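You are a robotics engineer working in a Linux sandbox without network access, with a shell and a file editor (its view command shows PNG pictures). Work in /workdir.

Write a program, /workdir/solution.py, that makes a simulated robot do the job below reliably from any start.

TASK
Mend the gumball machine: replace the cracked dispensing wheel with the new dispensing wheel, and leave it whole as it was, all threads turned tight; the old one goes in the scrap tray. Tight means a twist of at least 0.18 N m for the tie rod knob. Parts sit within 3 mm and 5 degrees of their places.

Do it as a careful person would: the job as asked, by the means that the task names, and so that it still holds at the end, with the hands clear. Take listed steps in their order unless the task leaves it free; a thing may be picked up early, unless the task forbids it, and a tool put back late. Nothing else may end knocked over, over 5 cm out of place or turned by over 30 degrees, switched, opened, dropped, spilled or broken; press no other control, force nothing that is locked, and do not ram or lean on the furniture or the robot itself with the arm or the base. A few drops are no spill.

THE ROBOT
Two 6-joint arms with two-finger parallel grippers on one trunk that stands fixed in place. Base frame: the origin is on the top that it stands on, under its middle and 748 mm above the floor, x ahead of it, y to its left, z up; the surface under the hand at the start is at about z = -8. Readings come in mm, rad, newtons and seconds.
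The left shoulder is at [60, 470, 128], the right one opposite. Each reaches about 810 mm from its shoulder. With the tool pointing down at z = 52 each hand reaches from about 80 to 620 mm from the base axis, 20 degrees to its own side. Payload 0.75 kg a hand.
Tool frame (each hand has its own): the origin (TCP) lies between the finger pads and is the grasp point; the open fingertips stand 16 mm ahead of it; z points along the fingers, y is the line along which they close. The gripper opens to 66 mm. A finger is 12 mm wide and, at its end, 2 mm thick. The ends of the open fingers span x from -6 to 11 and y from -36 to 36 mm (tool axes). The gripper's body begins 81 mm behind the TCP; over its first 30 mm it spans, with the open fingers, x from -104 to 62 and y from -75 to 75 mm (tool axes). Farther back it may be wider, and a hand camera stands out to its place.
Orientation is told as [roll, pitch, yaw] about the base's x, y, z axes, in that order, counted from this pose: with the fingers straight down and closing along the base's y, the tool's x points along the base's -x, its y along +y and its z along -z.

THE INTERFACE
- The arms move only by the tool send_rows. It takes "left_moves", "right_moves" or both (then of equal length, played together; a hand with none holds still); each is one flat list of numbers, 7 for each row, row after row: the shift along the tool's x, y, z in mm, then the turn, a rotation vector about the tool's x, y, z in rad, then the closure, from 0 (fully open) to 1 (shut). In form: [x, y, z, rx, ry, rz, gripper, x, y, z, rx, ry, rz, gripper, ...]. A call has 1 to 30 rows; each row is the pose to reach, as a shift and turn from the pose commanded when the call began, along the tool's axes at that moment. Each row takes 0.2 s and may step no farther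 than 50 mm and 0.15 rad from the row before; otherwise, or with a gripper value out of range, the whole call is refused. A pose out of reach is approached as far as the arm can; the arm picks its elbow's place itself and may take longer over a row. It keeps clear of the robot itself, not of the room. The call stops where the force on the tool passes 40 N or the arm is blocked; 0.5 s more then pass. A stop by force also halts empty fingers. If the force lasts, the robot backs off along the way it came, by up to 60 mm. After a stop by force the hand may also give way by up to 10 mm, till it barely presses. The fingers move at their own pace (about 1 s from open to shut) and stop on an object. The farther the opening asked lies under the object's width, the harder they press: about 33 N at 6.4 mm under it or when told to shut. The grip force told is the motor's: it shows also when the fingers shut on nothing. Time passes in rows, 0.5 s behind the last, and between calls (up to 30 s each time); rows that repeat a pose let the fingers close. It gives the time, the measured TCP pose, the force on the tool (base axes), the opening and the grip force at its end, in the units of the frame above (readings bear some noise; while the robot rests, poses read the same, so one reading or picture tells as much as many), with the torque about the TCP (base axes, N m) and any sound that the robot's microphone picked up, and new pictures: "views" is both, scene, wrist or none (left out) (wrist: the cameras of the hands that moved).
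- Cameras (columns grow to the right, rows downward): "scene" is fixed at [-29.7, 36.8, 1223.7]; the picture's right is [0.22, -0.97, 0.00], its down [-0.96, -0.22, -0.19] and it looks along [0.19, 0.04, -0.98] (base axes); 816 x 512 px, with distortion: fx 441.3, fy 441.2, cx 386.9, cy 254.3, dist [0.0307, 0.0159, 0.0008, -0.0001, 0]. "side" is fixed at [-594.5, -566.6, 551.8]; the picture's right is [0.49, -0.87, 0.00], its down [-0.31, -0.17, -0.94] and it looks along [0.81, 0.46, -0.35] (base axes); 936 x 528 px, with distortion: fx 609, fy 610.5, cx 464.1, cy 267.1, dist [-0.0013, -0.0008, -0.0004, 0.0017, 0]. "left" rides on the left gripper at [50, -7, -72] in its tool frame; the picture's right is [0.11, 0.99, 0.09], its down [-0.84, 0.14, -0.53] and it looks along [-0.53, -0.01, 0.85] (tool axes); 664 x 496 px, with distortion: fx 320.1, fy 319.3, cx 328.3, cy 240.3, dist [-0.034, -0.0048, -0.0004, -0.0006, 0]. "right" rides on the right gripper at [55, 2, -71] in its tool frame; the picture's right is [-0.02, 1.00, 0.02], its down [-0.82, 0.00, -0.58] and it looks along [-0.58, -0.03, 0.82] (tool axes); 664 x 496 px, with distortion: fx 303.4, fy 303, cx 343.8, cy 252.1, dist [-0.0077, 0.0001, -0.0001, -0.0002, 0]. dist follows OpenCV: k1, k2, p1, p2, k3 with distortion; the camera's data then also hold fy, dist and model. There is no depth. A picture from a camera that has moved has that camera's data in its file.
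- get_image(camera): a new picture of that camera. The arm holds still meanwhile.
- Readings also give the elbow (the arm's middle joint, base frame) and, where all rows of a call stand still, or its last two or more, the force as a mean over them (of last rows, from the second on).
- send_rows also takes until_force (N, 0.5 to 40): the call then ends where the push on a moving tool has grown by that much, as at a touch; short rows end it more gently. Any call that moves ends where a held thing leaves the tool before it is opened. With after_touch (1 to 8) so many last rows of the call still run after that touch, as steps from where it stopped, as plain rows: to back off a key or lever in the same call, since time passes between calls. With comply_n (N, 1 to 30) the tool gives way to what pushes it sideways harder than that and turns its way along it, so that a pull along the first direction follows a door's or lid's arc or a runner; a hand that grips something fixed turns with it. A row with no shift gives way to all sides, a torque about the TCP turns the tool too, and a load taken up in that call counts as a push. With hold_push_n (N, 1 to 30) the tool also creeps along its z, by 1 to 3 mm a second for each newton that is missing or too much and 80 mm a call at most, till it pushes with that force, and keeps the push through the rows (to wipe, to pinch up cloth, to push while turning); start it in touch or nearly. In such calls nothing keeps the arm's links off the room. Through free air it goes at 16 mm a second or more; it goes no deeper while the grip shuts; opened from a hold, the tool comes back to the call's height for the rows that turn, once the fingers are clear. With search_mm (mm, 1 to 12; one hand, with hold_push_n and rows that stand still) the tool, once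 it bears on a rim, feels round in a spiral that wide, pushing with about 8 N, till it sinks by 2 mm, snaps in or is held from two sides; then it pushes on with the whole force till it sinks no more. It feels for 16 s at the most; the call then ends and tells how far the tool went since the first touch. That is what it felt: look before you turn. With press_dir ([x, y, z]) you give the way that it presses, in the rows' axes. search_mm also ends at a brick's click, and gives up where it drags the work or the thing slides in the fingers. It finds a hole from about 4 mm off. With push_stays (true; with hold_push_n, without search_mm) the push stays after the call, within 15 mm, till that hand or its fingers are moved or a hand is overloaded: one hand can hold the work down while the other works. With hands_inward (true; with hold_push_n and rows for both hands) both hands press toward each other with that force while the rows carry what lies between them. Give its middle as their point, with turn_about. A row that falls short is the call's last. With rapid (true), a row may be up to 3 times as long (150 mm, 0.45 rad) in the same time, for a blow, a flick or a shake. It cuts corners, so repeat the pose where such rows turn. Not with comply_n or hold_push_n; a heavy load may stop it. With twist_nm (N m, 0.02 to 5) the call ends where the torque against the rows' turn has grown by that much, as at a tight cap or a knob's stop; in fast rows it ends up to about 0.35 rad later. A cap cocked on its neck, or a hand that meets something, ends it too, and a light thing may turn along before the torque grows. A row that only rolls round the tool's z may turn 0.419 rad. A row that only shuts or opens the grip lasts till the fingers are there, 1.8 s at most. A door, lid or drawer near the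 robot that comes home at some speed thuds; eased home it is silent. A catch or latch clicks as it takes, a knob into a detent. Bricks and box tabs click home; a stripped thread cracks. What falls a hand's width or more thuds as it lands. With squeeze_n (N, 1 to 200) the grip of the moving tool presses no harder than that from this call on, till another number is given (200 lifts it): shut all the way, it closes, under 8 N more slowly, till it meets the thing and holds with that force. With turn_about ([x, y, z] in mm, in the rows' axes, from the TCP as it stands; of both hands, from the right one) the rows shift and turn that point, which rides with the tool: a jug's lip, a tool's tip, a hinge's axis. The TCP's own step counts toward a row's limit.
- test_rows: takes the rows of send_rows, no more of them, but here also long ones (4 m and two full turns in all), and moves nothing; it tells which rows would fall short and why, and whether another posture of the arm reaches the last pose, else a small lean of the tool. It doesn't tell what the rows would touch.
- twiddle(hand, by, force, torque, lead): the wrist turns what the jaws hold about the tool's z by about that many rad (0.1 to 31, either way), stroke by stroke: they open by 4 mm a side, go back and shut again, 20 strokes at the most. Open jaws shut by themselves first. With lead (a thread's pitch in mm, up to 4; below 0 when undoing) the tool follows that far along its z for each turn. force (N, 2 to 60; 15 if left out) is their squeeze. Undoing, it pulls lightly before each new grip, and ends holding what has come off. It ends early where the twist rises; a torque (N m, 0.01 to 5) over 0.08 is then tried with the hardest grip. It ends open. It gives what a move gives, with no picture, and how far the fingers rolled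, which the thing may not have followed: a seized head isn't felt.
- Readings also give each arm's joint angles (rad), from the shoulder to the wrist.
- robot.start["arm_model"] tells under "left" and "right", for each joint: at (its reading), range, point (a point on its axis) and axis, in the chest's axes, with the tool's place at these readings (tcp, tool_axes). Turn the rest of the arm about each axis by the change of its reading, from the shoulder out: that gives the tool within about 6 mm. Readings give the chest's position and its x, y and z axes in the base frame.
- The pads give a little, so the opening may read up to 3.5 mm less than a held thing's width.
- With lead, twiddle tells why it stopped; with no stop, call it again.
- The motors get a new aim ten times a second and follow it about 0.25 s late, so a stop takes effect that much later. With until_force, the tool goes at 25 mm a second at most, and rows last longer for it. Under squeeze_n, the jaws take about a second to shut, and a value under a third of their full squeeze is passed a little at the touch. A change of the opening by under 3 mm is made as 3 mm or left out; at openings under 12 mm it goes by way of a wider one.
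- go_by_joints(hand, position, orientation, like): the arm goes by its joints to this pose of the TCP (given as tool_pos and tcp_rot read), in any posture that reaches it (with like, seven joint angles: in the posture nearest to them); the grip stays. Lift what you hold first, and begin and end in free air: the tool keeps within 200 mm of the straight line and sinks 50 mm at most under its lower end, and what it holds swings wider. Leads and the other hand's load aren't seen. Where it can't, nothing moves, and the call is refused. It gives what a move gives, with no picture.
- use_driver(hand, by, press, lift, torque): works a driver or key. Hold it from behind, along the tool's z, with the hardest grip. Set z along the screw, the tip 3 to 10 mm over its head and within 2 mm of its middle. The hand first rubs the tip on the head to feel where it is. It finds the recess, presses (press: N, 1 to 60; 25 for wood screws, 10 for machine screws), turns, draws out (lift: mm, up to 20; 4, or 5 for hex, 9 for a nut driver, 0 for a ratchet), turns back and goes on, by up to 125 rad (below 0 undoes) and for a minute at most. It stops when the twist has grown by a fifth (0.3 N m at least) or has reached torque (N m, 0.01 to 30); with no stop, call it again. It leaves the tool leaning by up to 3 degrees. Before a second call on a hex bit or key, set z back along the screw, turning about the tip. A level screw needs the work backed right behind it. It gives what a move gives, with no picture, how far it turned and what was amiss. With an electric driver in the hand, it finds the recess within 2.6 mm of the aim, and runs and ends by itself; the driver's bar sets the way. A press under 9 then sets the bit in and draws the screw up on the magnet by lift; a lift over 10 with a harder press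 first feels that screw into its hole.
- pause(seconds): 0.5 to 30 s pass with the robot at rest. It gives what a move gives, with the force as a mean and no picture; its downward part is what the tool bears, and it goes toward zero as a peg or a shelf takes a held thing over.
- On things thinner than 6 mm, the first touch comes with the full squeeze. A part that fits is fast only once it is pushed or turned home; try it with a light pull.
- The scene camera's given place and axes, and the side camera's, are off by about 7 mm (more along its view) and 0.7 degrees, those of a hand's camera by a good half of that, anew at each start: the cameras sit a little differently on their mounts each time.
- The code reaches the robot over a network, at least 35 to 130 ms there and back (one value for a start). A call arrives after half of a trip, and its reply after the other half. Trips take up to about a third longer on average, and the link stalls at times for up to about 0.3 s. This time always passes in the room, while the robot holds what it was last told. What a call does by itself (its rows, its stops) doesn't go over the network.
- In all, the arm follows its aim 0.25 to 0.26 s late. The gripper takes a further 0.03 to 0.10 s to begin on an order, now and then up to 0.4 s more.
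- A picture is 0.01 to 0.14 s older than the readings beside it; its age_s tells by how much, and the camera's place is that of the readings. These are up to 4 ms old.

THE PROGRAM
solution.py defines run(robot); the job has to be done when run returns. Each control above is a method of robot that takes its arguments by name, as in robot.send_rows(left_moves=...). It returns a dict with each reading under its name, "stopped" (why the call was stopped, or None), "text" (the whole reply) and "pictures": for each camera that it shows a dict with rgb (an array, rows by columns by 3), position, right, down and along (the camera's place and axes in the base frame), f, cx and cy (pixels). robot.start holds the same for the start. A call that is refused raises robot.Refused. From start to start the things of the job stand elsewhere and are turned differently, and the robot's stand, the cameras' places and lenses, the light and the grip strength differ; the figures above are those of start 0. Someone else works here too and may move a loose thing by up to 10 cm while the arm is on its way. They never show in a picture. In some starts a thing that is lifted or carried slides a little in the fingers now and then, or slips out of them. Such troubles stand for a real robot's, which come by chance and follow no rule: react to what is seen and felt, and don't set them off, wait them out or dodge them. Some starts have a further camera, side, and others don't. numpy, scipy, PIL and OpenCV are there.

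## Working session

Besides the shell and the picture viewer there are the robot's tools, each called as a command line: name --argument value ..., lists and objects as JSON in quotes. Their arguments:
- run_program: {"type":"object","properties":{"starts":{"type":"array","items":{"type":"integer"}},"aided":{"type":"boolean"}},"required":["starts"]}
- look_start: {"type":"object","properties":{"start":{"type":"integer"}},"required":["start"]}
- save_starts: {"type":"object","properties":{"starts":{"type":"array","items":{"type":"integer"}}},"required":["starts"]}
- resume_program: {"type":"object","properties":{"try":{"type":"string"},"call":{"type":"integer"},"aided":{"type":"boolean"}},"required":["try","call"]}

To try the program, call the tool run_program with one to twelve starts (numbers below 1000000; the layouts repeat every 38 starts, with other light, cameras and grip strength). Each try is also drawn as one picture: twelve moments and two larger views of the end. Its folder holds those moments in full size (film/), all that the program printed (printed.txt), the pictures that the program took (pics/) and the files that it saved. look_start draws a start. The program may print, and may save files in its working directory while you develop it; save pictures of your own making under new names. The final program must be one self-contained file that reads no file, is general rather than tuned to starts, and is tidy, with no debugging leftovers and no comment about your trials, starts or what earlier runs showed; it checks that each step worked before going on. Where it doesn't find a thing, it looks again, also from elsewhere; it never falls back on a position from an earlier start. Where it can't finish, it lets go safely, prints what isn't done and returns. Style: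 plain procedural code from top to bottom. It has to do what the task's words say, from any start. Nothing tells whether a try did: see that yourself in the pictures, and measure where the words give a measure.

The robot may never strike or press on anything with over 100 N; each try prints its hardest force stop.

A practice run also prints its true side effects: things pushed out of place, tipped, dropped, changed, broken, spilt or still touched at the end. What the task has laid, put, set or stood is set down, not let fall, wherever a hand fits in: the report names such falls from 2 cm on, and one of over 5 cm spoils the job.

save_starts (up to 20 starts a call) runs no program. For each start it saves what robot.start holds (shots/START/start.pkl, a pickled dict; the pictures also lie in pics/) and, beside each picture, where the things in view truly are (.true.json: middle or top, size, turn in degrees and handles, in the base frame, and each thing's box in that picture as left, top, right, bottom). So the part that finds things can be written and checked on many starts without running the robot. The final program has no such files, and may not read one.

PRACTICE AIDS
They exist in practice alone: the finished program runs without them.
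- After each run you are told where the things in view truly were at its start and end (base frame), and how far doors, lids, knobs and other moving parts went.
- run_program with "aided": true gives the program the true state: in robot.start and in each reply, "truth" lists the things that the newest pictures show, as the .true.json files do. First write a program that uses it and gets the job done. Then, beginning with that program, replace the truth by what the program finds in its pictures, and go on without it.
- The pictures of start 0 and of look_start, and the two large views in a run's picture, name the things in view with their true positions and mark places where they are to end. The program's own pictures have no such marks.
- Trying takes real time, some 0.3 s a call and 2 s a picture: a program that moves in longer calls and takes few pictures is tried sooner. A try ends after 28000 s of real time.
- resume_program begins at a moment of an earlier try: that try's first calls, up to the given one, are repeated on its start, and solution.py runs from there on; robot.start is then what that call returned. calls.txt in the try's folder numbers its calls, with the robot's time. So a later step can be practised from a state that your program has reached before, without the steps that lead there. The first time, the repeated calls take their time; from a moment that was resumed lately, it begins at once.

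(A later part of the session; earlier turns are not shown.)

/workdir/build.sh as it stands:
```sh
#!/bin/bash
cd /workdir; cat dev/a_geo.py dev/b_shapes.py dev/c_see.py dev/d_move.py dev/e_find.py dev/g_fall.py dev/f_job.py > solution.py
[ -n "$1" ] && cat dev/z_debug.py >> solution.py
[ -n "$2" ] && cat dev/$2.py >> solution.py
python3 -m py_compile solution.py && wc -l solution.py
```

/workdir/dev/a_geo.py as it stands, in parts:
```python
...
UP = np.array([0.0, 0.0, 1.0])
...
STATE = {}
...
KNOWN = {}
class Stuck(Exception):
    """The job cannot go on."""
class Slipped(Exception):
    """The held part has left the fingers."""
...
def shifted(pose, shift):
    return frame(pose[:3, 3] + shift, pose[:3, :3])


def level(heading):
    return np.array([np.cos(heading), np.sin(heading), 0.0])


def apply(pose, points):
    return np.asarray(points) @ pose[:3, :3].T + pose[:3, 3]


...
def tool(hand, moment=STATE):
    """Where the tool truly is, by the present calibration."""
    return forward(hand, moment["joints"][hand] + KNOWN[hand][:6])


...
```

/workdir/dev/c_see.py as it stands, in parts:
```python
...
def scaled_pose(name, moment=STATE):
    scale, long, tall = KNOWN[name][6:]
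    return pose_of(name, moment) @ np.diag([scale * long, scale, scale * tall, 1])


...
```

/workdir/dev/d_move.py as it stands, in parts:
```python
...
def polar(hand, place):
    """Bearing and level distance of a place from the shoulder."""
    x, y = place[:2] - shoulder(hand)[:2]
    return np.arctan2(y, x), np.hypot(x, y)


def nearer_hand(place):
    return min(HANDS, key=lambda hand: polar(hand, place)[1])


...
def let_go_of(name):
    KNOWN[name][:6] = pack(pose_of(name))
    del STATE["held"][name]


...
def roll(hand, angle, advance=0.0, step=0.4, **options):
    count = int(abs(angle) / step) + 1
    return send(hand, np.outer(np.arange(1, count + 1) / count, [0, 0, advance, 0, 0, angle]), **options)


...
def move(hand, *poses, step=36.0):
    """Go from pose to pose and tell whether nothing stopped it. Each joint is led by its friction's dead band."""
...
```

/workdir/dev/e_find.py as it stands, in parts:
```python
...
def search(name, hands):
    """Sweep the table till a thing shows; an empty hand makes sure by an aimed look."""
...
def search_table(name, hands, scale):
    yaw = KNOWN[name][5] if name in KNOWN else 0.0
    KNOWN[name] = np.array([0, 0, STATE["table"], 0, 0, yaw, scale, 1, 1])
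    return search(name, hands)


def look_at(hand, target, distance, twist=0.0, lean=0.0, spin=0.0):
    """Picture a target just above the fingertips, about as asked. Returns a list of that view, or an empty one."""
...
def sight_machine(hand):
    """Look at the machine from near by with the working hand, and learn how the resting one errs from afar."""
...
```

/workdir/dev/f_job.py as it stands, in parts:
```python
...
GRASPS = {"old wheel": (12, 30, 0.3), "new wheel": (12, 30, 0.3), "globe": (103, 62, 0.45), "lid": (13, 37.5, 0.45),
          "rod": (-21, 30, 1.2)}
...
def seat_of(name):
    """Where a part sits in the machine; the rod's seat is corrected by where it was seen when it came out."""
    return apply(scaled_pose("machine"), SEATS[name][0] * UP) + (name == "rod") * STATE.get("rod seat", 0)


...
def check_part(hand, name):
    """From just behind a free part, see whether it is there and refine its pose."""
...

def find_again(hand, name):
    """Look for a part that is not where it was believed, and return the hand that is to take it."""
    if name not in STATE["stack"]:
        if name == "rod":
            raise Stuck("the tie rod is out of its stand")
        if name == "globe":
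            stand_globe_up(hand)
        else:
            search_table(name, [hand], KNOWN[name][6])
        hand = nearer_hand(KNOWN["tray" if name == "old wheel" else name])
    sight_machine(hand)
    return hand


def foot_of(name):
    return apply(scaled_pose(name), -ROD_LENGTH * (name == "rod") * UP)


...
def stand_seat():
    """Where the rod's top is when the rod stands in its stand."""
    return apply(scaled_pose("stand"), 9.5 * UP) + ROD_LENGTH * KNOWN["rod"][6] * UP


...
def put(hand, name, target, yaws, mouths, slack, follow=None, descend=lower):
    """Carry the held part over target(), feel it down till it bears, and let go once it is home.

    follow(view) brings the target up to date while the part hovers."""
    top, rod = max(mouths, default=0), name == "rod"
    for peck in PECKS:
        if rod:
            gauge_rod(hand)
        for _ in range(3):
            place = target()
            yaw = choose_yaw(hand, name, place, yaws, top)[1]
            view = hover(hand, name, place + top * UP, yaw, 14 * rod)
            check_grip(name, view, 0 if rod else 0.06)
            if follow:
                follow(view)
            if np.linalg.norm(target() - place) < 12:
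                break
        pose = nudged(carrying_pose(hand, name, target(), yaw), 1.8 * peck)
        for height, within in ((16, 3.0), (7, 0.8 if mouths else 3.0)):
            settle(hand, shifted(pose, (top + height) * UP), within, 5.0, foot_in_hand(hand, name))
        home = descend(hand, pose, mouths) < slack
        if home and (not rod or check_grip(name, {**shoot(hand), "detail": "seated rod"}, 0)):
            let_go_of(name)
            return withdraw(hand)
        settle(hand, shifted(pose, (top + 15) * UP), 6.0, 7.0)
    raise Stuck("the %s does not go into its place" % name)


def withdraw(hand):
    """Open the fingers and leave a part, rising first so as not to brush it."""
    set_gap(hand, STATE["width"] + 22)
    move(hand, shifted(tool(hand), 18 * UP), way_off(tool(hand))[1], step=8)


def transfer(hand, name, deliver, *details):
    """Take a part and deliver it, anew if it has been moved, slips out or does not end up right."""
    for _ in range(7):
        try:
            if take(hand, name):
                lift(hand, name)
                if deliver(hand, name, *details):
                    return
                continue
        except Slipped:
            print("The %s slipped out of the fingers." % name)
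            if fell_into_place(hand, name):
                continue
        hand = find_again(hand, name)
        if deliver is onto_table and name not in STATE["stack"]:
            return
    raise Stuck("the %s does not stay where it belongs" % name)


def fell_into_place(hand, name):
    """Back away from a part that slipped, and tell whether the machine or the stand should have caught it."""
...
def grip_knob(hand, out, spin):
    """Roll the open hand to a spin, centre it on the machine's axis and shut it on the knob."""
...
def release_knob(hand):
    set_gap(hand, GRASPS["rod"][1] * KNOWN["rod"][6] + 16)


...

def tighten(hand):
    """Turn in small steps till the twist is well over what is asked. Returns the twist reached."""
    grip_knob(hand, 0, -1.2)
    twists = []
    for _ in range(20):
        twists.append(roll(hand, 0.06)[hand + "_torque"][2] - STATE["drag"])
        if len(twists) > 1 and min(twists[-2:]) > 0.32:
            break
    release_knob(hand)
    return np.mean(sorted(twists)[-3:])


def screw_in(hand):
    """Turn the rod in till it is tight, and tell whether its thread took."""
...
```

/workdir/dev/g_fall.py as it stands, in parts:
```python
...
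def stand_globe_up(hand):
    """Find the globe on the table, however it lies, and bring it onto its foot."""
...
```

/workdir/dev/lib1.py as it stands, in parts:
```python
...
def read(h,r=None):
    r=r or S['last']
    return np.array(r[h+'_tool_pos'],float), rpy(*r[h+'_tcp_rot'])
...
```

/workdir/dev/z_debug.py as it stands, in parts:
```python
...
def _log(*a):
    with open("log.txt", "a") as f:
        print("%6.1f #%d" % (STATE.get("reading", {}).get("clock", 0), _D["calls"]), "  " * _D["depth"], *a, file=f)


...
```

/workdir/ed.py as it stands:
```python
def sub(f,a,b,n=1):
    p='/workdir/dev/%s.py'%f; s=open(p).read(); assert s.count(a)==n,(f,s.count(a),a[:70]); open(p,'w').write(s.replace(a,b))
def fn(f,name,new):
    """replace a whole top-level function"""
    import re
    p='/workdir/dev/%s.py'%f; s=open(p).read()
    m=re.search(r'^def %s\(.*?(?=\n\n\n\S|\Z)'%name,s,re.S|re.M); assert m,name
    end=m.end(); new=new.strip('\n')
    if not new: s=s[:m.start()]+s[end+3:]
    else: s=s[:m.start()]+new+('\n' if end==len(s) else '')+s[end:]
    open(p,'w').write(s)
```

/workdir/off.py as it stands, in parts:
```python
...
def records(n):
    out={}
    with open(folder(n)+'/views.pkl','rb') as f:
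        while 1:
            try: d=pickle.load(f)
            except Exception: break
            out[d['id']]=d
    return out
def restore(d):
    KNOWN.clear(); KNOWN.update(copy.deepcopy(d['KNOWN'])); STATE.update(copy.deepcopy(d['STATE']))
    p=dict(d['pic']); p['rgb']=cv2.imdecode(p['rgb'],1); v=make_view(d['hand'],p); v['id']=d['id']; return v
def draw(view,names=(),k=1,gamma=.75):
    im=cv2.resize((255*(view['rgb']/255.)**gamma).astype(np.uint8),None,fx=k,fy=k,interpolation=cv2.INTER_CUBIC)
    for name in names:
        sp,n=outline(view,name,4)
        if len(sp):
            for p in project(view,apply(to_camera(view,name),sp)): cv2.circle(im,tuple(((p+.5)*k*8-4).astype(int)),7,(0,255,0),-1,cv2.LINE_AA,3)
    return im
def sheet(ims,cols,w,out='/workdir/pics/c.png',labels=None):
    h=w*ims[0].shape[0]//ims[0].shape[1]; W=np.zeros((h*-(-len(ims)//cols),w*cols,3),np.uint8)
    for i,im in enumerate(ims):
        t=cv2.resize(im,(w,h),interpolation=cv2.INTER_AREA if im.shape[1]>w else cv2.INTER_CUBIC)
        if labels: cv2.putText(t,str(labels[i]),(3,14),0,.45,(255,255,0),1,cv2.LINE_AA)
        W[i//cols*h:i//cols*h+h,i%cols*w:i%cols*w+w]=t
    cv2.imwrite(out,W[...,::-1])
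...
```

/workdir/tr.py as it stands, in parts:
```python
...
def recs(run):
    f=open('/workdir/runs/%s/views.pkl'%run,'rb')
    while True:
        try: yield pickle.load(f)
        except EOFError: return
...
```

```bash
cd /workdir && N=$(grep -n "tighten(" runs/032_start85/log.txt | head -1 | cut -d: -f1); sed -n "$((N-4)),$((N+40))p" runs/032_start85/log.txt | cut -c1-210; python3 - <<'EOF'
import re,numpy as np
L=open('runs/032_start86/log.txt').read().split('\n')
for i,l in enumerate(L):
    m=re.search(r' F\[(.*?)\]',l)
    if m and np.linalg.norm(eval(m[1]))>19: print(L[i-2][:170]);print(L[i-1][:170]);print(l[:170]);print()
EOF
```

```text
 622.6 #470      settle(right P[204.1  -2.8 241.7] h-2.81 l0.00 1.30)
 623.8 #471      . r n1 P[203.7  -2.1 241.5] h-2.81 l0.00 F[-1.1, -1.3, -1.7] T[-0.04, -0.1, -0.12] gap 27.7 gf 33 
 629.4 #472    . r n30 P[202.4  -2.4 241.2] h0.67 l0.01 F[-1.5, -2.3, 1.0] T[0.07, -0.03, -0.37] gap 27.7 gf 33 !! ['stopped in row 20 (right hand): the torque grew by the amount asked; the commanded pose is no
 630.4 #473    . r n1 P[202.1  -3.3 241.1] h0.69 l0.01 F[-2.8, -5.7, -4.2] T[0.01, -0.08, -0.08] gap 43.7 gf 0 
 630.4 #473    tighten(right)
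 630.4 #473      grip_knob(right 0 -1.20)
 631.9 #474        . r n5 P[202.4  -3.6 240.6] h2.47 l0.01 F[-1.5, -0.9, -0.8] T[-0.01, 0.03, -0.05] gap 43.7 gf 0 
 631.9 #475        locate(lid v475  20 0.45) -> sight(0.93 n83) [204.3 -3.4 195.7 | 0.0 0.0 1.6 | 0.926 1.00 1.00] ERR [ 2.3 -2.4 -1.3] yaw -92.0 tilt 0
 631.9 #475        settle(right P[204.3  -3.4 241.6] h2.47 l0.00 1.30)
 632.8 #476          . r n1 P[204.5  -2.  241.5] h2.48 l0.01 F[-1.6, -4.4, -3.4] T[0.04, 0.06, -0.04] gap 43.7 gf 0 
 633.6 #477          . r n1 P[205.6  -3.2 241.4] h2.48 l0.01 F[3.6, 7.6, 3.7] T[-0.03, 0.03, 0.08] gap 43.7 gf 0 
 634.4 #478          . r n1 P[204.1  -5.2 240.8] h2.48 l0.01 F[-0.6, -2.3, -3.2] T[0.03, -0.09, 0.05] gap 43.7 gf 0 
 635.1 #479          . r n1 P[204.   -1.1 240.2] h2.47 l0.01 F[3.0, 9.5, 3.2] T[-0.03, -0.04, 0.03] gap 43.7 gf 0 
 635.9 #480          . r n1 P[204.7  -3.3 242.2] h2.46 l0.00 F[0.5, 2.7, -0.6] T[0.1, 0.02, -0.02] gap 43.7 gf 0 
 636.6 #481        . r n1 P[204.8  -3.7 243.3] h2.46 l0.00 F[0.5, 1.4, 0.3] T[0.04, 0.05, 0.01] gap 43.7 gf 0 
 637.8 #482        . r n1 P[205.1  -3.9 243.3] h2.46 l0.00 F[4.1, 7.7, 6.2] T[-0.31, 0.17, 0.04] gap 27.5 gf 33 
 638.6 #483      . r n1 P[205.2  -4.2 242.9] h2.42 l0.00 F[-0.9, -7.9, -3.3] T[0.2, 0.01, 0.26] gap 27.5 gf 33 
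 639.4 #484      . r n1 P[205.8  -4.9 242.9] h2.36 l0.00 F[-0.5, -4.6, -0.4] T[0.11, -0.12, 0.32] gap 27.4 gf 33 
 640.2 #485      . r n1 P[206.1  -5.6 243. ] h2.30 l0.00 F[-0.3, -3.5, -0.4] T[0.03, -0.11, 0.35] gap 27.4 gf 33 
 641.0 #486      . r n1 P[206.4  -6.  243.1] h2.23 l0.00 F[1.4, -2.0, 2.6] T[-0.03, 0.05, 0.26] gap 26.9 gf 33 
 641.8 #487      . r n1 P[206.6  -6.2 243.4] h2.17 l0.01 F[2.4, 4.7, 6.0] T[-0.16, 0.08, 0.27] gap 26.5 gf 33 
 642.6 #488      . r n1 P[206.7  -6.5 243.6] h2.11 l0.00 F[1.2, -2.0, 2.8] T[0.03, 0.05, 0.1] gap 26.0 gf 33 
 643.4 #489      . r n1 P[206.7  -6.7 243.7] h2.06 l0.01 F[1.1, -2.6, 3.7] T[-0.08, 0.0, 0.27] gap 25.7 gf 33 
 644.2 #490      . r n1 P[206.6  -7.1 243.8] h2.00 l0.01 F[-0.2, -2.9, 4.1] T[-0.08, -0.01, 0.3] gap 25.2 gf 33 
 645.0 #491      . r n1 P[206.4  -6.9 244.1] h1.93 l0.00 F[1.7, 1.5, 5.9] T[-0.26, 0.02, 0.09] gap 24.5 gf 33 
 645.7 #492      . r n1 P[206.   -6.7 244.3] h1.87 l0.00 F[1.6, 2.4, 7.6] T[-0.18, 0.05, 0.17] gap 23.8 gf 33 
 646.7 #493      . r n1 P[208.1  -6.6 245.7] h1.80 l0.01 F[0.8, -0.7, 1.8] T[-0.05, 0.04, 0.03] gap 0.0 gf 23 !! ['stopped in row 1 (right hand): the held thing left the tool; the commanded pose is now the meas
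 647.5 #494      . r n1 P[208.1  -8.4 245.6] h1.75 l0.01 F[-1.9, -1.9, 4.1] T[-0.04, -0.02, 0.07] gap 0.0 gf 24 
 648.3 #495      . r n1 P[207.8  -8.2 245.6] h1.69 l0.01 F[-0.1, 1.4, 5.7] T[-0.09, -0.08, 0.09] gap 0.0 gf 23 
 649.2 #496      . r n1 P[207.3  -8.3 245.5] h1.63 l0.00 F[-0.7, -3.0, -1.2] T[0.04, -0.01, 0.13] gap 0.0 gf 24 
 649.9 #497      . r n1 P[207.   -8.5 245.6] h1.57 l0.00 F[-1.2, 1.5, 6.5] T[-0.12, -0.01, 0.15] gap 0.0 gf 24 
 650.7 #498      . r n1 P[206.6  -8.9 245.5] h1.52 l0.01 F[-0.8, -3.0, 2.4] T[0.1, 0.0, 0.08] gap 0.0 gf 24 
 651.5 #499      . r n1 P[206.1  -8.2 245.5] h1.45 l0.00 F[0.4, 3.0, 7.9] T[-0.1, -0.03, 0.13] gap 0.0 gf 24 
 652.3 #500      . r n1 P[205.6  -9.4 245.7] h1.40 l0.01 F[-4.6, -12.8, -6.7] T[0.1, 0.03, 0.11] gap 0.0 gf 23 
 653.0 #501      . r n1 P[205.3  -8.  246. ] h1.34 l0.00 F[-0.7, -1.0, 2.6] T[0.02, -0.03, 0.13] gap 0.0 gf 24 
 653.8 #502      . r n1 P[204.9  -8.8 246. ] h1.28 l0.01 F[-2.6, -6.1, 1.5] T[0.12, -0.05, 0.11] gap 0.0 gf 24 
 655.2 #503      . r n1 P[219.4 -12.6 246.5] h1.24 l0.01 F[2.1, -3.1, 0.7] T[-0.09, -0.06, 0.08] gap 42.7 gf 0 
 655.2 #503    tighten -> 0.23 
 655.9 #504    . r n1 P[219.1 -13.1 246.3] h1.26 l0.01 F[-1.0, -10.4, -3.7] T[0.07, -0.08, 0.0] gap 42.7 gf 0 
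 657.3 #505    . r n4 P[195.6 -59.4 251.6] h1.28 l0.00 F[2.1, 6.3, 1.7] T[-0.05, 0.03, -0.06] gap 43.2 gf 0 
 657.3 #506    locate(lid v506  20 0.45) -> sight(0.90 n27) [203.0 -4.8 196.5 | 0.0 0.0 1.6 | 0.926 1.00 1.00] ERR [ 1.  -3.8 -0.6] yaw -92.0 tilt 0
 657.3 #506    locate(rod v506  20 0.45) -> sight(0.93 n150) [202.8 -3.7 241.6 | 0.0 0.0 1.6 | 0.926 1.00 1.00] ERR [ 1.8 -3.7 -1.7] yaw -114.0 tilt 0
 657.3 #506  screw_in -> True 
 657.3 #506  travel(right P[ 111.  -302.5  330. ] h1.28 l0.12)
 660.5 #507    . r n11 P[ 108.9 -308.   328.7] h1.29 l0.13 F[1.8, 2.3, 3.2] T[0.06, -0.07, 0.05] gap 66.0 gf 0 
 348.7 #252        . r n5 P[ 183.6 -312.2   26.4] h-0.97 l0.30 F[-0.5, -0.2, 2.1] T[-0.04, 0.04, 0.02] gap 25.5 gf 33 
 349.5 #253        . r n1 P[ 183.7 -312.3   24. ] h-0.97 l0.30 F[-1.3, 0.2, 11.8] T[-0.2, 0.06, -0.08] gap 25.5 gf 32 
 350.3 #254        . r n1 P[ 184.1 -312.1   23.4] h-0.97 l0.30 F[-5.9, -1.8, 26.0] T[-0.32, 0.12, -0.07] gap 25.5 gf 33 
```

```bash
cd /workdir && cat dev/drop.py && cat > p9.py <<'EOF'
from ed import *
fn('f_job','find_again','''
def sits_in_machine(hand, name):
    sight_machine(hand)
    KNOWN[name][:5] = *seat_of(name), 0, 0
    views = look_at(hand, apply(scaled_pose(name), GRASPS[name][0] * UP), 190, 0, 0.45)
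    return views and check_part(hand, name)


def find_again(hand, name):
    """Look for a part that is not where it was believed, and return the hand that is to take it."""
    if name in STATE["stack"]:
        if sits_in_machine(hand, name):
            return hand
        STATE["stack"].remove(name)
    if name == "rod":
        KNOWN[name][:5] = *stand_seat(), 0, 0
        return hand
    if name == "globe":
        stand_globe_up(hand)
    else:
        search_table(name, [hand], KNOWN[name][6])
    hand = nearer_hand(KNOWN["tray" if name == "old wheel" else name])
    sight_machine(hand)
    return hand
''')
fn('f_job','fell_into_place','')
sub('f_job','''            if fell_into_place(hand, name):
                continue
''','''            withdraw(hand)
            if np.linalg.norm(foot_of(name)[:2] - KNOWN["machine"][:2]) < 130:
                STATE["stack"].append(name)
''')
fn('f_job','tighten','''
def tighten(hand):
    """Turn in small steps till the twist is well over what is asked or the fingers slide. Returns the twist."""
    grip_knob(hand, 0, -1.2)
    twists, gap = [], STATE["reading"][hand + "_finger_gap"]
    for _ in range(20):
        reply = roll(hand, 0.06)
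        twists.append(reply[hand + "_torque"][2] - STATE["drag"])
        if len(twists) > 1 and (min(twists[-2:]) > 0.32 or reply[hand + "_finger_gap"] < gap - 1.2):
            break
    release_knob(hand)
    return np.mean(sorted(twists)[-3:])
''')
sub('z_debug','fell_into_place','sits_in_machine')
EOF
python3 p9.py && grep -n "def transfer" -A22 dev/f_job.py
```

```text
_lift = lift
_DROP = {"globe": 1}


def lift(hand, name):
    _lift(hand, name)
    if _DROP.pop(name, 0):
        rng = np.random.default_rng(int(abs(KNOWN["machine"][0]) * 100))
        bearing = polar(hand, KNOWN["machine"])[0]
        for _ in range(50):
            pose = shifted(tool(hand), -rng.uniform(70, 130) * level(bearing + rng.uniform(-1.5, 1.5)) + 20 * UP)
            if ease(hand, pose) > 10:
                break
        move(hand, pose)
        let_go_of(name)
        raise Slipped(name)
248:def transfer(hand, name, deliver, *details):
249-    """Take a part and deliver it, anew if it has been moved, slips out or does not end up right."""
250-    for _ in range(7):
251-        try:
252-            if take(hand, name):
253-                lift(hand, name)
254-                if deliver(hand, name, *details):
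255-                    return
256-                continue
257-        except Slipped:
258-            print("The %s slipped out of the fingers." % name)
259-            withdraw(hand)
260-            if np.linalg.norm(foot_of(name)[:2] - KNOWN["machine"][:2]) < 130:
261-                STATE["stack"].append(name)
262-        hand = find_again(hand, name)
263-        if deliver is onto_table and name not in STATE["stack"]:
264-            return
265-    raise Stuck("the %s does not stay where it belongs" % name)
266-
267-
268-def into_stand(hand, name):
269-    STATE.setdefault("rod seat", STATE["origin"][0][:3] - seat_of(name))
270-    depth = 44 * KNOWN["stand"][6]
```

```bash
cd /workdir && cat > p10.py <<'EOF'
from ed import *
sub('f_job','''    sight_machine(hand)
    KNOWN[name][:5] = *seat_of(name), 0, 0
''','''    KNOWN[name][:5] = *seat_of(name), 0, 0
    sight_machine(hand)
''')
EOF
python3 p10.py; cat > dev/drop2.py <<'EOF'

_lift = lift
_DROP = {}


def lift(hand, name):
    _lift(hand, name)
    rng = _DROP.setdefault("rng", np.random.default_rng(int(abs(KNOWN["machine"][0]) * 100)))
    todo = _DROP.setdefault("todo", ["lid", "globe", "old wheel"][rng.choice([0, 1, 1, 2, 2]):])
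    if name in todo:
        todo.remove(name)
        d = rng.uniform(8, 60)
        bearing = polar(hand, KNOWN["machine"])[0]
        move(hand, shifted(tool(hand), 30 * UP))
        move(hand, shifted(tool(hand), -d * level(bearing + rng.uniform(-1.0, 1.0))))
        _log("DROP", name, "%.0f" % np.linalg.norm(foot_of(name)[:2] - KNOWN["machine"][:2]))
        let_go_of(name)
        raise Slipped(name)
    if name == "new wheel":
        raise Stuck("enough")
EOF
./build.sh debug drop2
```

```text
1760 solution.py
```

run_program --starts '[38,40,42,43,44,45,47,49,50,53,54,55]' --aided true

```text
start 38: the program ran to its end; ended at 376 s after 258 calls; force stops 0; side effects: none; picture: runs/033_start38/film.png
truly, at the start (base frame, mm): new dispensing wheel middle [32.0, -213.0, 9.0], turned -104.0 degrees; machine globe middle [196.0, -27.0, 161.0], turned -96.0 degrees; machine lid middle [196.0, -27.0, 227.0], turned -96.0 degrees; tie rod knob middle [196.0, -27.0, 186.0], turned -96.0 degrees; cracked dispensing wheel middle [196.0, -27.0, 102.0], turned -96.0 degrees; gum scrap top [213.0, -340.0, -4.0], turned -79.0 degrees; scrap tray middle [213.0, -340.0, 9.0], turned -79.0 degrees; machine leaflet middle [538.0, -232.0, 117.0], turned -98.0 degrees
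truly, at the end (base frame, mm): 
The lid slipped out of the fingers.
The globe slipped out of the fingers.
Stopped: the globe is nowhere to be seen. Not done: opening the machine, scrapping the cracked wheel, fitting the new wheel, putting the globe back, putting the lid back, screwing the tie rod tight.

start 40: the program ran to its end; ended at 408 s after 290 calls; force stops 0; side effects: none; picture: runs/033_start40/film.png
truly, at the start (base frame, mm): new dispensing wheel middle [12.0, -236.0, 13.0], turned -140.0 degrees; machine globe middle [201.0, -22.0, 153.0], turned -96.0 degrees; machine lid middle [201.0, -22.0, 214.0], turned -96.0 degrees; tie rod knob middle [201.0, -22.0, 176.0], turned -96.0 degrees; cracked dispensing wheel middle [201.0, -22.0, 99.0], turned -96.0 degrees; gum scrap top [254.0, -279.0, 2.0], turned -80.0 degrees; scrap tray middle [254.0, -279.0, 16.0], turned -80.0 degrees; machine leaflet middle [535.0, -266.0, 121.0], turned -97.0 degrees
truly, at the end (base frame, mm): new dispensing wheel middle [12.0, -236.0, 13.0], turned -140.0 degrees; machine globe middle [362.0, 137.0, 54.0], turned -70.0 degrees; machine lid middle [101.0, 156.0, 11.0], turned -88.0 degrees; tie rod knob middle [176.0, 308.0, 79.0], turned 130.0 degrees; cracked dispensing wheel middle [210.0, -41.0, 118.0], turned -95.0 degrees; gum scrap top [254.0, -279.0, 2.0], turned -80.0 degrees; scrap tray middle [254.0, -279.0, 16.0], turned -80.0 degrees; machine body middle [196.0, -22.0, 58.0], turned -96.0 degrees
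The old wheel slipped out of the fingers.
Stopped: the old wheel is nowhere to be seen. Not done: scrapping the cracked wheel, fitting the new wheel, putting the globe back, putting the lid back, screwing the tie rod tight.

start 42: the program ran to its end; ended at 540 s after 364 calls; force stops 0; side effects: gum wheel old was dropped, not set down; picture: runs/033_start42/film.png
truly, at the start (base frame, mm): new dispensing wheel middle [42.0, -194.0, 12.0], turned 17.0 degrees; machine globe middle [156.0, 1.0, 159.0], turned -92.0 degrees; machine lid middle [156.0, 1.0, 222.0], turned -92.0 degrees; tie rod knob middle [156.0, 1.0, 183.0], turned -92.0 degrees; cracked dispensing wheel middle [155.0, 1.0, 102.0], turned -92.0 degrees; gum scrap top [196.0, -267.0, 0.0], turned -86.0 degrees; machine leaflet middle [425.0, -311.0, 132.0], turned -83.0 degrees; scrap tray middle [196.0, -267.0, 13.0], turned -86.0 degrees
truly, at the end (base frame, mm): new dispensing wheel middle [42.0, -194.0, 12.0], turned 17.0 degrees; machine globe middle [419.0, 214.0, 55.0], turned -40.0 degrees; machine lid middle [97.0, 180.0, 10.0], turned -79.0 degrees; tie rod knob middle [147.0, 334.0, 81.0], turned 100.0 degrees; cracked dispensing wheel middle [171.0, -129.0, 17.0], turned 71.0 degrees; gum scrap top [196.0, -270.0, 0.0], turned -86.0 degrees; scrap tray middle [196.0, -270.0, 13.0], turned -86.0 degrees; machine leaflet middle [425.0, -311.0, 132.0], turned -83.0 degrees; machine body middle [152.0, 2.0, 59.0], turned -91.0 degrees
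The globe slipped out of the fingers.
The old wheel slipped out of the fingers.
Stopped: the old wheel is nowhere to be seen. Not done: scrapping the cracked wheel, fitting the new wheel, putting the globe back, putting the lid back, screwing the tie rod tight.

start 43: the program ran to its end; ended at 564 s after 376 calls; force stops 0; side effects: none; picture: runs/033_start43/film.png
truly, at the start (base frame, mm): new dispensing wheel middle [30.0, -311.0, 7.0], turned -4.0 degrees; machine globe middle [170.0, -22.0, 158.0], turned -83.0 degrees; machine lid middle [170.0, -22.0, 224.0], turned -83.0 degrees; tie rod knob middle [170.0, -22.0, 183.0], turned -83.0 degrees; cracked dispensing wheel middle [170.0, -22.0, 99.0], turned -83.0 degrees; gum scrap top [229.0, -268.0, -5.0], turned -90.0 degrees; machine leaflet middle [433.0, -250.0, 125.0], turned -75.0 degrees; scrap tray middle [229.0, -268.0, 8.0], turned -90.0 degrees
truly, at the end (base frame, mm): new dispensing wheel middle [30.0, -311.0, 7.0], turned -4.0 degrees; machine globe middle [467.0, 368.0, 51.0], turned 31.0 degrees; machine lid middle [344.0, 284.0, 5.0], turned -60.0 degrees; tie rod knob middle [140.0, 299.0, 78.0], turned 87.0 degrees; cracked dispensing wheel middle [164.0, -38.0, 131.0], turned -81.0 degrees; gum scrap top [229.0, -268.0, -5.0], turned -90.0 degrees; scrap tray middle [229.0, -268.0, 8.0], turned -90.0 degrees; machine body middle [165.0, -23.0, 55.0], turned -83.0 degrees; machine leaflet middle [437.0, -255.0, 125.0], turned -76.0 degrees
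The globe slipped out of the fingers.
The old wheel slipped out of the fingers.
Stopped: the old wheel is nowhere to be seen. Not done: scrapping the cracked wheel, fitting the new wheel, putting the globe back, putting the lid back, screwing the tie rod tight.

start 44: the program ran to its end; ended at 381 s after 291 calls; force stops 0; side effects: none; picture: runs/033_start44/film.png
truly, at the start (base frame, mm): new dispensing wheel middle [64.0, -194.0, 11.0], turned -24.0 degrees; machine globe middle [200.0, 81.0, 143.0], turned -105.0 degrees; machine lid middle [200.0, 81.0, 200.0], turned -105.0 degrees; tie rod knob middle [200.0, 81.0, 164.0], turned -105.0 degrees; cracked dispensing wheel middle [200.0, 81.0, 91.0], turned -105.0 degrees; gum scrap top [228.0, -187.0, 0.0], turned -107.0 degrees; scrap tray middle [228.0, -187.0, 13.0], turned -107.0 degrees
truly, at the end (base frame, mm): new dispensing wheel middle [64.0, -194.0, 11.0], turned -24.0 degrees; machine globe middle [386.0, 198.0, 49.0], turned -70.0 degrees; machine lid middle [44.0, 195.0, 9.0], turned -109.0 degrees; tie rod knob middle [214.0, 416.0, 73.0], turned 119.0 degrees; cracked dispensing wheel middle [229.0, -187.0, 14.0], turned -120.0 degrees; gum scrap top [228.0, -187.0, 0.0], turned -107.0 degrees; scrap tray middle [228.0, -187.0, 13.0], turned -107.0 degrees; machine body middle [197.0, 83.0, 53.0], turned -103.0 degrees
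The old wheel slipped out of the fingers.
Stopped: enough. Not done: fitting the new wheel, putting the globe back, putting the lid back, screwing the tie rod tight.

start 45: the program ran to its end; ended at 364 s after 227 calls; force stops 0; side effects: none; picture: runs/033_start45/film.png
truly, at the start (base frame, mm): new dispensing wheel middle [7.0, -165.0, 11.0], turned -83.0 degrees; machine globe middle [194.0, 49.0, 161.0], turned -107.0 degrees; machine lid middle [194.0, 49.0, 225.0], turned -107.0 degrees; tie rod knob middle [194.0, 49.0, 185.0], turned -107.0 degrees; cracked dispensing wheel middle [194.0, 49.0, 102.0], turned -107.0 degrees; gum scrap top [182.0, -236.0, -1.0], turned -94.0 degrees; scrap tray middle [182.0, -236.0, 13.0], turned -94.0 degrees; machine leaflet middle [436.0, -124.0, 124.0], turned -115.0 degrees
truly, at the end (base frame, mm): new dispensing wheel middle [7.0, -165.0, 11.0], turned -83.0 degrees; machine globe middle [194.0, 47.0, 165.0], turned -108.0 degrees; machine lid middle [102.0, 197.0, 9.0], turned -101.0 degrees; tie rod knob middle [228.0, 366.0, 81.0], turned 108.0 degrees; cracked dispensing wheel middle [194.0, 49.0, 102.0], turned -107.0 degrees; gum scrap top [182.0, -236.0, -1.0], turned -94.0 degrees; scrap tray middle [182.0, -236.0, 13.0], turned -94.0 degrees; machine body middle [189.0, 51.0, 59.0], turned -107.0 degrees
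The globe slipped out of the fingers.
Stopped: the globe is nowhere to be seen. Not done: opening the machine, scrapping the cracked wheel, fitting the new wheel, putting the globe back, putting the lid back, screwing the tie rod tight.

start 47: the program ran to its end; ended at 716 s after 447 calls; force stops 0; side effects: gum wheel old was dropped, not set down; picture: runs/033_start47/film.png
truly, at the start (base frame, mm): new dispensing wheel middle [85.0, -147.0, 8.0], turned 84.0 degrees; machine globe middle [202.0, 0.0, 149.0], turned -87.0 degrees; machine lid middle [202.0, 0.0, 210.0], turned -87.0 degrees; tie rod knob middle [202.0, 0.0, 172.0], turned -87.0 degrees; cracked dispensing wheel middle [202.0, 0.0, 94.0], turned -87.0 degrees; gum scrap top [204.0, -253.0, -3.0], turned -101.0 degrees; machine leaflet middle [422.0, -356.0, 116.0], turned -108.0 degrees; scrap tray middle [204.0, -253.0, 11.0], turned -101.0 degrees; machine body middle [197.0, -1.0, 53.0], turned -87.0 degrees
truly, at the end (base frame, mm): 
The lid slipped out of the fingers.
The globe slipped out of the fingers.
The old wheel slipped out of the fingers.
Stopped: the old wheel is nowhere to be seen. Not done: scrapping the cracked wheel, fitting the new wheel, putting the globe back, putting the lid back, screwing the tie rod tight.

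start 49: the program ran to its end; ended at 369 s after 246 calls; force stops 0; side effects: none; picture: runs/033_start49/film.png
truly, at the start (base frame, mm): new dispensing wheel middle [115.0, -177.0, 9.0], turned 174.0 degrees; machine globe middle [198.0, -43.0, 156.0], turned -98.0 degrees; machine lid middle [198.0, -43.0, 220.0], turned -98.0 degrees; tie rod knob middle [198.0, -43.0, 180.0], turned -98.0 degrees; cracked dispensing wheel middle [198.0, -43.0, 99.0], turned -98.0 degrees; gum scrap top [227.0, -323.0, -2.0], turned -81.0 degrees; machine leaflet middle [456.0, -354.0, 125.0], turned -100.0 degrees; scrap tray middle [227.0, -323.0, 10.0], turned -81.0 degrees; machine body middle [193.0, -42.0, 56.0], turned -98.0 degrees
truly, at the end (base frame, mm): new dispensing wheel middle [115.0, -177.0, 9.0], turned 174.0 degrees; machine globe middle [185.0, -24.0, 165.0], turned -98.0 degrees; machine lid middle [94.0, 137.0, 7.0], turned -84.0 degrees; tie rod knob middle [194.0, 274.0, 78.0], turned -142.0 degrees; cracked dispensing wheel middle [198.0, -42.0, 99.0], turned -98.0 degrees; gum scrap top [227.0, -323.0, -2.0], turned -81.0 degrees; scrap tray middle [227.0, -323.0, 10.0], turned -81.0 degrees; machine body middle [194.0, -42.0, 56.0], turned -98.0 degrees; machine leaflet middle [456.0, -354.0, 125.0], turned -100.0 degrees
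The globe slipped out of the fingers.
Stopped: the globe is nowhere to be seen. Not done: opening the machine, scrapping the cracked wheel, fitting the new wheel, putting the globe back, putting the lid back, screwing the tie rod tight.

start 50: the program ran to its end; ended at 400 s after 261 calls; force stops 0; side effects: none; picture: runs/033_start50/film.png
truly, at the start (base frame, mm): new dispensing wheel middle [63.0, -213.0, 10.0], turned 47.0 degrees; machine globe middle [153.0, -6.0, 163.0], turned -87.0 degrees; machine lid middle [153.0, -6.0, 228.0], turned -87.0 degrees; tie rod knob middle [153.0, -6.0, 187.0], turned -87.0 degrees; cracked dispensing wheel middle [153.0, -6.0, 103.0], turned -87.0 degrees; gum scrap top [205.0, -257.0, -2.0], turned -84.0 degrees; machine leaflet middle [455.0, -170.0, 136.0], turned -86.0 degrees; scrap tray middle [205.0, -257.0, 12.0], turned -84.0 degrees
truly, at the end (base frame, mm): new dispensing wheel middle [63.0, -213.0, 10.0], turned 47.0 degrees; machine globe middle [153.0, -8.0, 167.0], turned -89.0 degrees; machine lid middle [50.0, 157.0, 8.0], turned -81.0 degrees; tie rod knob middle [124.0, 315.0, 82.0], turned 168.0 degrees; cracked dispensing wheel middle [152.0, -6.0, 103.0], turned -87.0 degrees; gum scrap top [205.0, -257.0, -2.0], turned -84.0 degrees; scrap tray middle [205.0, -257.0, 12.0], turned -84.0 degrees; machine body middle [147.0, -7.0, 59.0], turned -87.0 degrees
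The globe slipped out of the fingers.
Stopped: the fallen globe is out of reach. Not done: opening the machine, scrapping the cracked wheel, fitting the new wheel, putting the globe back, putting the lid back, screwing the tie rod tight.

start 53: the program ran to its end; ended at 317 s after 233 calls; force stops 0; side effects: none; picture: runs/033_start53/film.png
truly, at the start (base frame, mm): new dispensing wheel middle [100.0, -312.0, 13.0], turned -18.0 degrees; machine globe middle [193.0, -19.0, 151.0], turned -86.0 degrees; machine lid middle [193.0, -19.0, 211.0], turned -86.0 degrees; tie rod knob middle [193.0, -19.0, 174.0], turned -86.0 degrees; cracked dispensing wheel middle [193.0, -19.0, 98.0], turned -86.0 degrees; gum scrap top [250.0, -305.0, 2.0], turned -84.0 degrees; machine leaflet middle [494.0, -287.0, 141.0], turned -72.0 degrees; scrap tray middle [250.0, -305.0, 16.0], turned -84.0 degrees; machine body middle [188.0, -19.0, 57.0], turned -86.0 degrees
truly, at the end (base frame, mm): new dispensing wheel middle [100.0, -312.0, 13.0], turned -18.0 degrees; machine globe middle [193.0, -20.0, 151.0], turned -86.0 degrees; machine lid middle [191.0, -14.0, 216.0], turned -86.0 degrees; tie rod knob middle [191.0, 286.0, 78.0], turned 142.0 degrees; cracked dispensing wheel middle [193.0, -19.0, 98.0], turned -86.0 degrees; gum scrap top [250.0, -305.0, 2.0], turned -84.0 degrees; scrap tray middle [250.0, -305.0, 16.0], turned -84.0 degrees; machine body middle [188.0, -19.0, 57.0], turned -86.0 degrees; machine leaflet middle [494.0, -287.0, 141.0], turned -72.0 degrees
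The lid slipped out of the fingers.
Stopped: the lid is nowhere to be seen. Not done: opening the machine, scrapping the cracked wheel, fitting the new wheel, putting the globe back, putting the lid back, screwing the tie rod tight.

start 54: the program ran to its end; ended at 389 s after 263 calls; force stops 0; side effects: gum globe on the floor; picture: runs/033_start54/film.png
truly, at the start (base frame, mm): new dispensing wheel middle [81.0, -197.0, 13.0], turned -18.0 degrees; machine globe middle [188.0, -8.0, 159.0], turned -74.0 degrees; machine lid middle [188.0, -8.0, 221.0], turned -74.0 degrees; tie rod knob middle [188.0, -8.0, 182.0], turned -74.0 degrees; cracked dispensing wheel middle [188.0, -8.0, 102.0], turned -74.0 degrees; gum scrap top [223.0, -235.0, 2.0], turned -98.0 degrees; scrap tray middle [223.0, -235.0, 16.0], turned -98.0 degrees; machine leaflet middle [536.0, -185.0, 130.0], turned -103.0 degrees; machine body middle [184.0, -10.0, 60.0], turned -74.0 degrees
truly, at the end (base frame, mm): new dispensing wheel middle [81.0, -197.0, 13.0], turned -18.0 degrees; machine globe middle [-698.0, -405.0, -685.0], turned 173.0 degrees; machine lid middle [107.0, 95.0, 11.0], turned -122.0 degrees; tie rod knob middle [216.0, 339.0, 81.0], turned 132.0 degrees; cracked dispensing wheel middle [188.0, -8.0, 102.0], turned -74.0 degrees; gum scrap top [223.0, -235.0, 2.0], turned -98.0 degrees; scrap tray middle [223.0, -235.0, 16.0], turned -98.0 degrees; machine body middle [183.0, -9.0, 60.0], turned -74.0 degrees
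The lid slipped out of the fingers.
The globe slipped out of the fingers.
Stopped: the globe is nowhere to be seen. Not done: opening the machine, scrapping the cracked wheel, fitting the new wheel, putting the globe back, putting the lid back, screwing the tie rod tight.

start 55: the program ran to its end; ended at 372 s after 258 calls; force stops 0; side effects: none; picture: runs/033_start55/film.png
truly, at the start (base frame, mm): new dispensing wheel middle [75.0, -295.0, 9.0], turned -79.0 degrees; machine globe middle [186.0, -59.0, 153.0], turned -89.0 degrees; machine lid middle [186.0, -59.0, 216.0], turned -89.0 degrees; tie rod knob middle [186.0, -59.0, 177.0], turned -89.0 degrees; cracked dispensing wheel middle [186.0, -59.0, 97.0], turned -89.0 degrees; gum scrap top [257.0, -300.0, -3.0], turned -89.0 degrees; scrap tray middle [257.0, -300.0, 11.0], turned -89.0 degrees; machine leaflet middle [512.0, -236.0, 120.0], turned -96.0 degrees
truly, at the end (base frame, mm): new dispensing wheel middle [75.0, -295.0, 9.0], turned -79.0 degrees; machine globe middle [186.0, -57.0, 159.0], turned -85.0 degrees; machine lid middle [124.0, 122.0, 7.0], turned -82.0 degrees; tie rod knob middle [171.0, 278.0, 76.0], turned 110.0 degrees; cracked dispensing wheel middle [186.0, -59.0, 97.0], turned -89.0 degrees; gum scrap top [257.0, -300.0, -3.0], turned -89.0 degrees; scrap tray middle [257.0, -300.0, 11.0], turned -89.0 degrees; machine body middle [181.0, -59.0, 55.0], turned -89.0 degrees
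The globe slipped out of the fingers.
Stopped: the globe is nowhere to be seen. Not done: opening the machine, scrapping the cracked wheel, fitting the new wheel, putting the globe back, putting the lid back, screwing the tie rod tight.
```

```bash
cd /workdir; cat tr.py; cat off.py; cat > dr.py <<'EOF'
import glob,re,tr,numpy as np,sys
T={"old wheel": "cracked dispensing wheel", "new wheel": "new dispensing wheel", "globe": "machine globe", "lid": "machine lid"}
for d in sorted(glob.glob('runs/%s_*'%sys.argv[1])):
    L=open(d+'/log.txt').read().split('\n'); R=list(tr.recs(d[5:]))
    for i,l in enumerate(L):
        m=re.search(r'#(\d+) +DROP ([a-z ]+) (\d+)',l)
        if m:
            res=[x for x in L[i:] if 'sits_in_machine ->' in x][:1]
            rs=[r for r in R if r['id']>int(m[1]) and T[m[2]] in r['truth']][:3]
            if not rs: print(d[5:],m[2],m[3],'unseen'); continue
            t=rs[0]['truth'][T[m[2]]]; M=[r for r in R if 'cracked dispensing wheel' in r['truth']][0]['truth']['cracked dispensing wheel']['centre']
            print(d[5:],m[2],'d',m[3],'ids',[r['id'] for r in rs],'off',(np.array(t['centre'])-M).round(),'tilt',t.get('tilt'),res[0].split('->')[1] if res else None)
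EOF
python3 dr.py 033
```

```text
import sys,pickle,numpy as np
np.set_printoptions(precision=1,suppress=True,linewidth=200)
def recs(run):
    f=open('/workdir/runs/%s/views.pkl'%run,'rb')
    while True:
        try: yield pickle.load(f)
        except EOFError: return
if __name__=="__main__":
    run=sys.argv[1]; a,b=int(sys.argv[2]),int(sys.argv[3])
    for r in recs(run):
        if a<=r['id']<=b:
            print(r['id'],r['hand'][0],' | '.join('%s %s t%s'%(k.split()[-1][:3] if 'wheel' not in k else k[:3],np.array(t['centre']),t.get('tilt')) for k,t in r['truth'].items() if any(w in k for w in ('new','globe','lid','rod'))))
import pickle,sys,json,glob,time,copy
def src(*n):
    for f in n: exec(compile(open(f'/workdir/dev/{f}.py').read(),f,'exec'),globals())
src('a_geo','b_shapes','c_see','d_move','e_find','g_fall','f_job')
np.set_printoptions(precision=2,suppress=True,linewidth=200)
U=np.r_[[1e3]*6,1,1,1,[1e3]*3]
def shot(s): return pickle.load(open(f'/workdir/shots/{s}/start.pkl','rb'))
def truths(s): return {t['name']:t for f in glob.glob(f'/workdir/shots/{s}/pics/*.true.json') for t in json.load(open(f))['things']}
def folder(n): return glob.glob('/workdir/runs/%03d_*'%n)[0] if isinstance(n,int) else '/workdir/runs/'+n
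def records(n):
    out={}
    with open(folder(n)+'/views.pkl','rb') as f:
        while 1:
            try: d=pickle.load(f)
            except Exception: break
            out[d['id']]=d
    return out
def restore(d):
    KNOWN.clear(); KNOWN.update(copy.deepcopy(d['KNOWN'])); STATE.update(copy.deepcopy(d['STATE']))
    p=dict(d['pic']); p['rgb']=cv2.imdecode(p['rgb'],1); v=make_view(d['hand'],p); v['id']=d['id']; return v
def draw(view,names=(),k=1,gamma=.75):
    im=cv2.resize((255*(view['rgb']/255.)**gamma).astype(np.uint8),None,fx=k,fy=k,interpolation=cv2.INTER_CUBIC)
    for name in names:
        sp,n=outline(view,name,4)
        if len(sp):
            for p in project(view,apply(to_camera(view,name),sp)): cv2.circle(im,tuple(((p+.5)*k*8-4).astype(int)),7,(0,255,0),-1,cv2.LINE_AA,3)
    return im
def sheet(ims,cols,w,out='/workdir/pics/c.png',labels=None):
    h=w*ims[0].shape[0]//ims[0].shape[1]; W=np.zeros((h*-(-len(ims)//cols),w*cols,3),np.uint8)
    for i,im in enumerate(ims):
        t=cv2.resize(im,(w,h),interpolation=cv2.INTER_AREA if im.shape[1]>w else cv2.INTER_CUBIC)
        if labels: cv2.putText(t,str(labels[i]),(3,14),0,.45,(255,255,0),1,cv2.LINE_AA)
        W[i//cols*h:i//cols*h+h,i%cols*w:i%cols*w+w]=t
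    cv2.imwrite(out,W[...,::-1])
if __name__=='__main__':
    # off.py RUN cols width id[:name,name] ...
    R=records(int(sys.argv[1]) if sys.argv[1].isdigit() else sys.argv[1]); ims=[]
    for a in sys.argv[4:]:
        i,_,names=a.partition(':'); ims.append(draw(restore(R[int(i)]),[n.replace('_',' ') for n in names.split(',') if n]))
    sheet(ims,int(sys.argv[2]),int(sys.argv[3]),labels=sys.argv[4:])
033_start38 lid 46 unseen
033_start38 globe 24 unseen
033_start40 old wheel d 28 ids [236, 238, 240] off [  9. -19.  19.] tilt 20 None
033_start42 globe d 26 ids [221, 223, 225] off [153. 143. -51.] tilt 118 None
033_start42 old wheel d 28 ids [320, 322, 324] off [  16. -130.  -85.] tilt 144 None
033_start43 globe d 60 ids [230, 232, 234] off [ 15. 209. -52.] tilt 118 None
033_start43 old wheel d 9 ids [336, 338, 340] off [ -6. -16.  32.] tilt 27 None
033_start44 old wheel d 32 ids [233, 235, 237] off [ -92. -210.  -80.] tilt 0 None
033_start45 globe d 11 ids [191, 193, 195] off [ 0. -2. 63.] tilt 9 None
033_start47 lid d 44 ids [199, 201, 203] off [ 60. 216. -88.] tilt 180 None
033_start47 globe 54 unseen
033_start47 old wheel 57 unseen
033_start49 globe d 23 ids [210, 212, 214] off [-13.  19.  66.] tilt 0 None
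033_start50 globe d 18 ids [211, 213, 215] off [ 0. -2. 64.] tilt 9 None
033_start54 lid d 40 ids [197, 199, 201] off [-81. 103. -91.] tilt 0 None
033_start54 globe d 56 ids [227, 229, 231] off [-1409.  -671.  -782.] tilt 79 None
033_start55 globe d 20 ids [222, 224, 226] off [ 0.  2. 62.] tilt 11 None
```

```bash
cd /workdir && for s in 40 43 45 49 50 53 55 38; do echo -n "$s: "; awk '/sits_in_machine\(/{f=1} f&&/locate\(machine|recognize\(/{printf "%s %s %s %s | ", $3,$4,$5,$7} f&&/recognize\(/{f=0}' runs/033_start$s/log.txt; echo; done
```

```text
40: locate(machine v238 20) sight(0.76 | recognize(old wheel v241 -> | 
43: locate(machine v232 20) sight(0.98 | recognize(globe v235 ) None | locate(machine v338 20) sight(0.76 | recognize(old wheel v341 -> | 
45: locate(machine v193 20) sight(0.83 | recognize(globe v196 ) None | 
49: locate(machine v212 20) sight(0.74 | recognize(globe v215 ) None | 
50: locate(machine v213 20) sight(0.89 | recognize(globe v216 ) None | 
53: locate(machine v199 20) sight(0.85 | recognize(lid v202 ) None | 
55: locate(machine v224 20) sight(0.94 | recognize(globe v227 ) None | 
38: locate(machine v196 20) sight(0.84 | recognize(lid v199 ) None | locate(machine v224 20) sight(0.83 | recognize(globe v227 ) None | 
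```

```bash
cd /workdir && cat > ask.py <<'EOF'
from off import *
C=[(40,238,241,'old wheel'),(43,338,341,'old wheel'),(45,193,196,'globe'),(49,212,215,'globe'),(50,213,216,'globe'),(55,224,227,'globe'),(53,199,202,'lid'),(38,224,227,'globe')]
D=[]
for s,a,b,n in C:
    R=records('033_start%d'%s); D.append((s,n,R[a],R[b]))
for s,b,n in [(43,235,'globe'),(38,199,'lid')]:
    R=records('033_start%d'%s); D.append((s,n,None,R[b]))
pickle.dump(D,open('askew.pkl','wb'))
sheet([draw(restore(d[3])) for d in D[:8]],4,400,labels=[d[0] for d in D[:8]])
EOF
python3 ask.py
```

```text
(no output)
```

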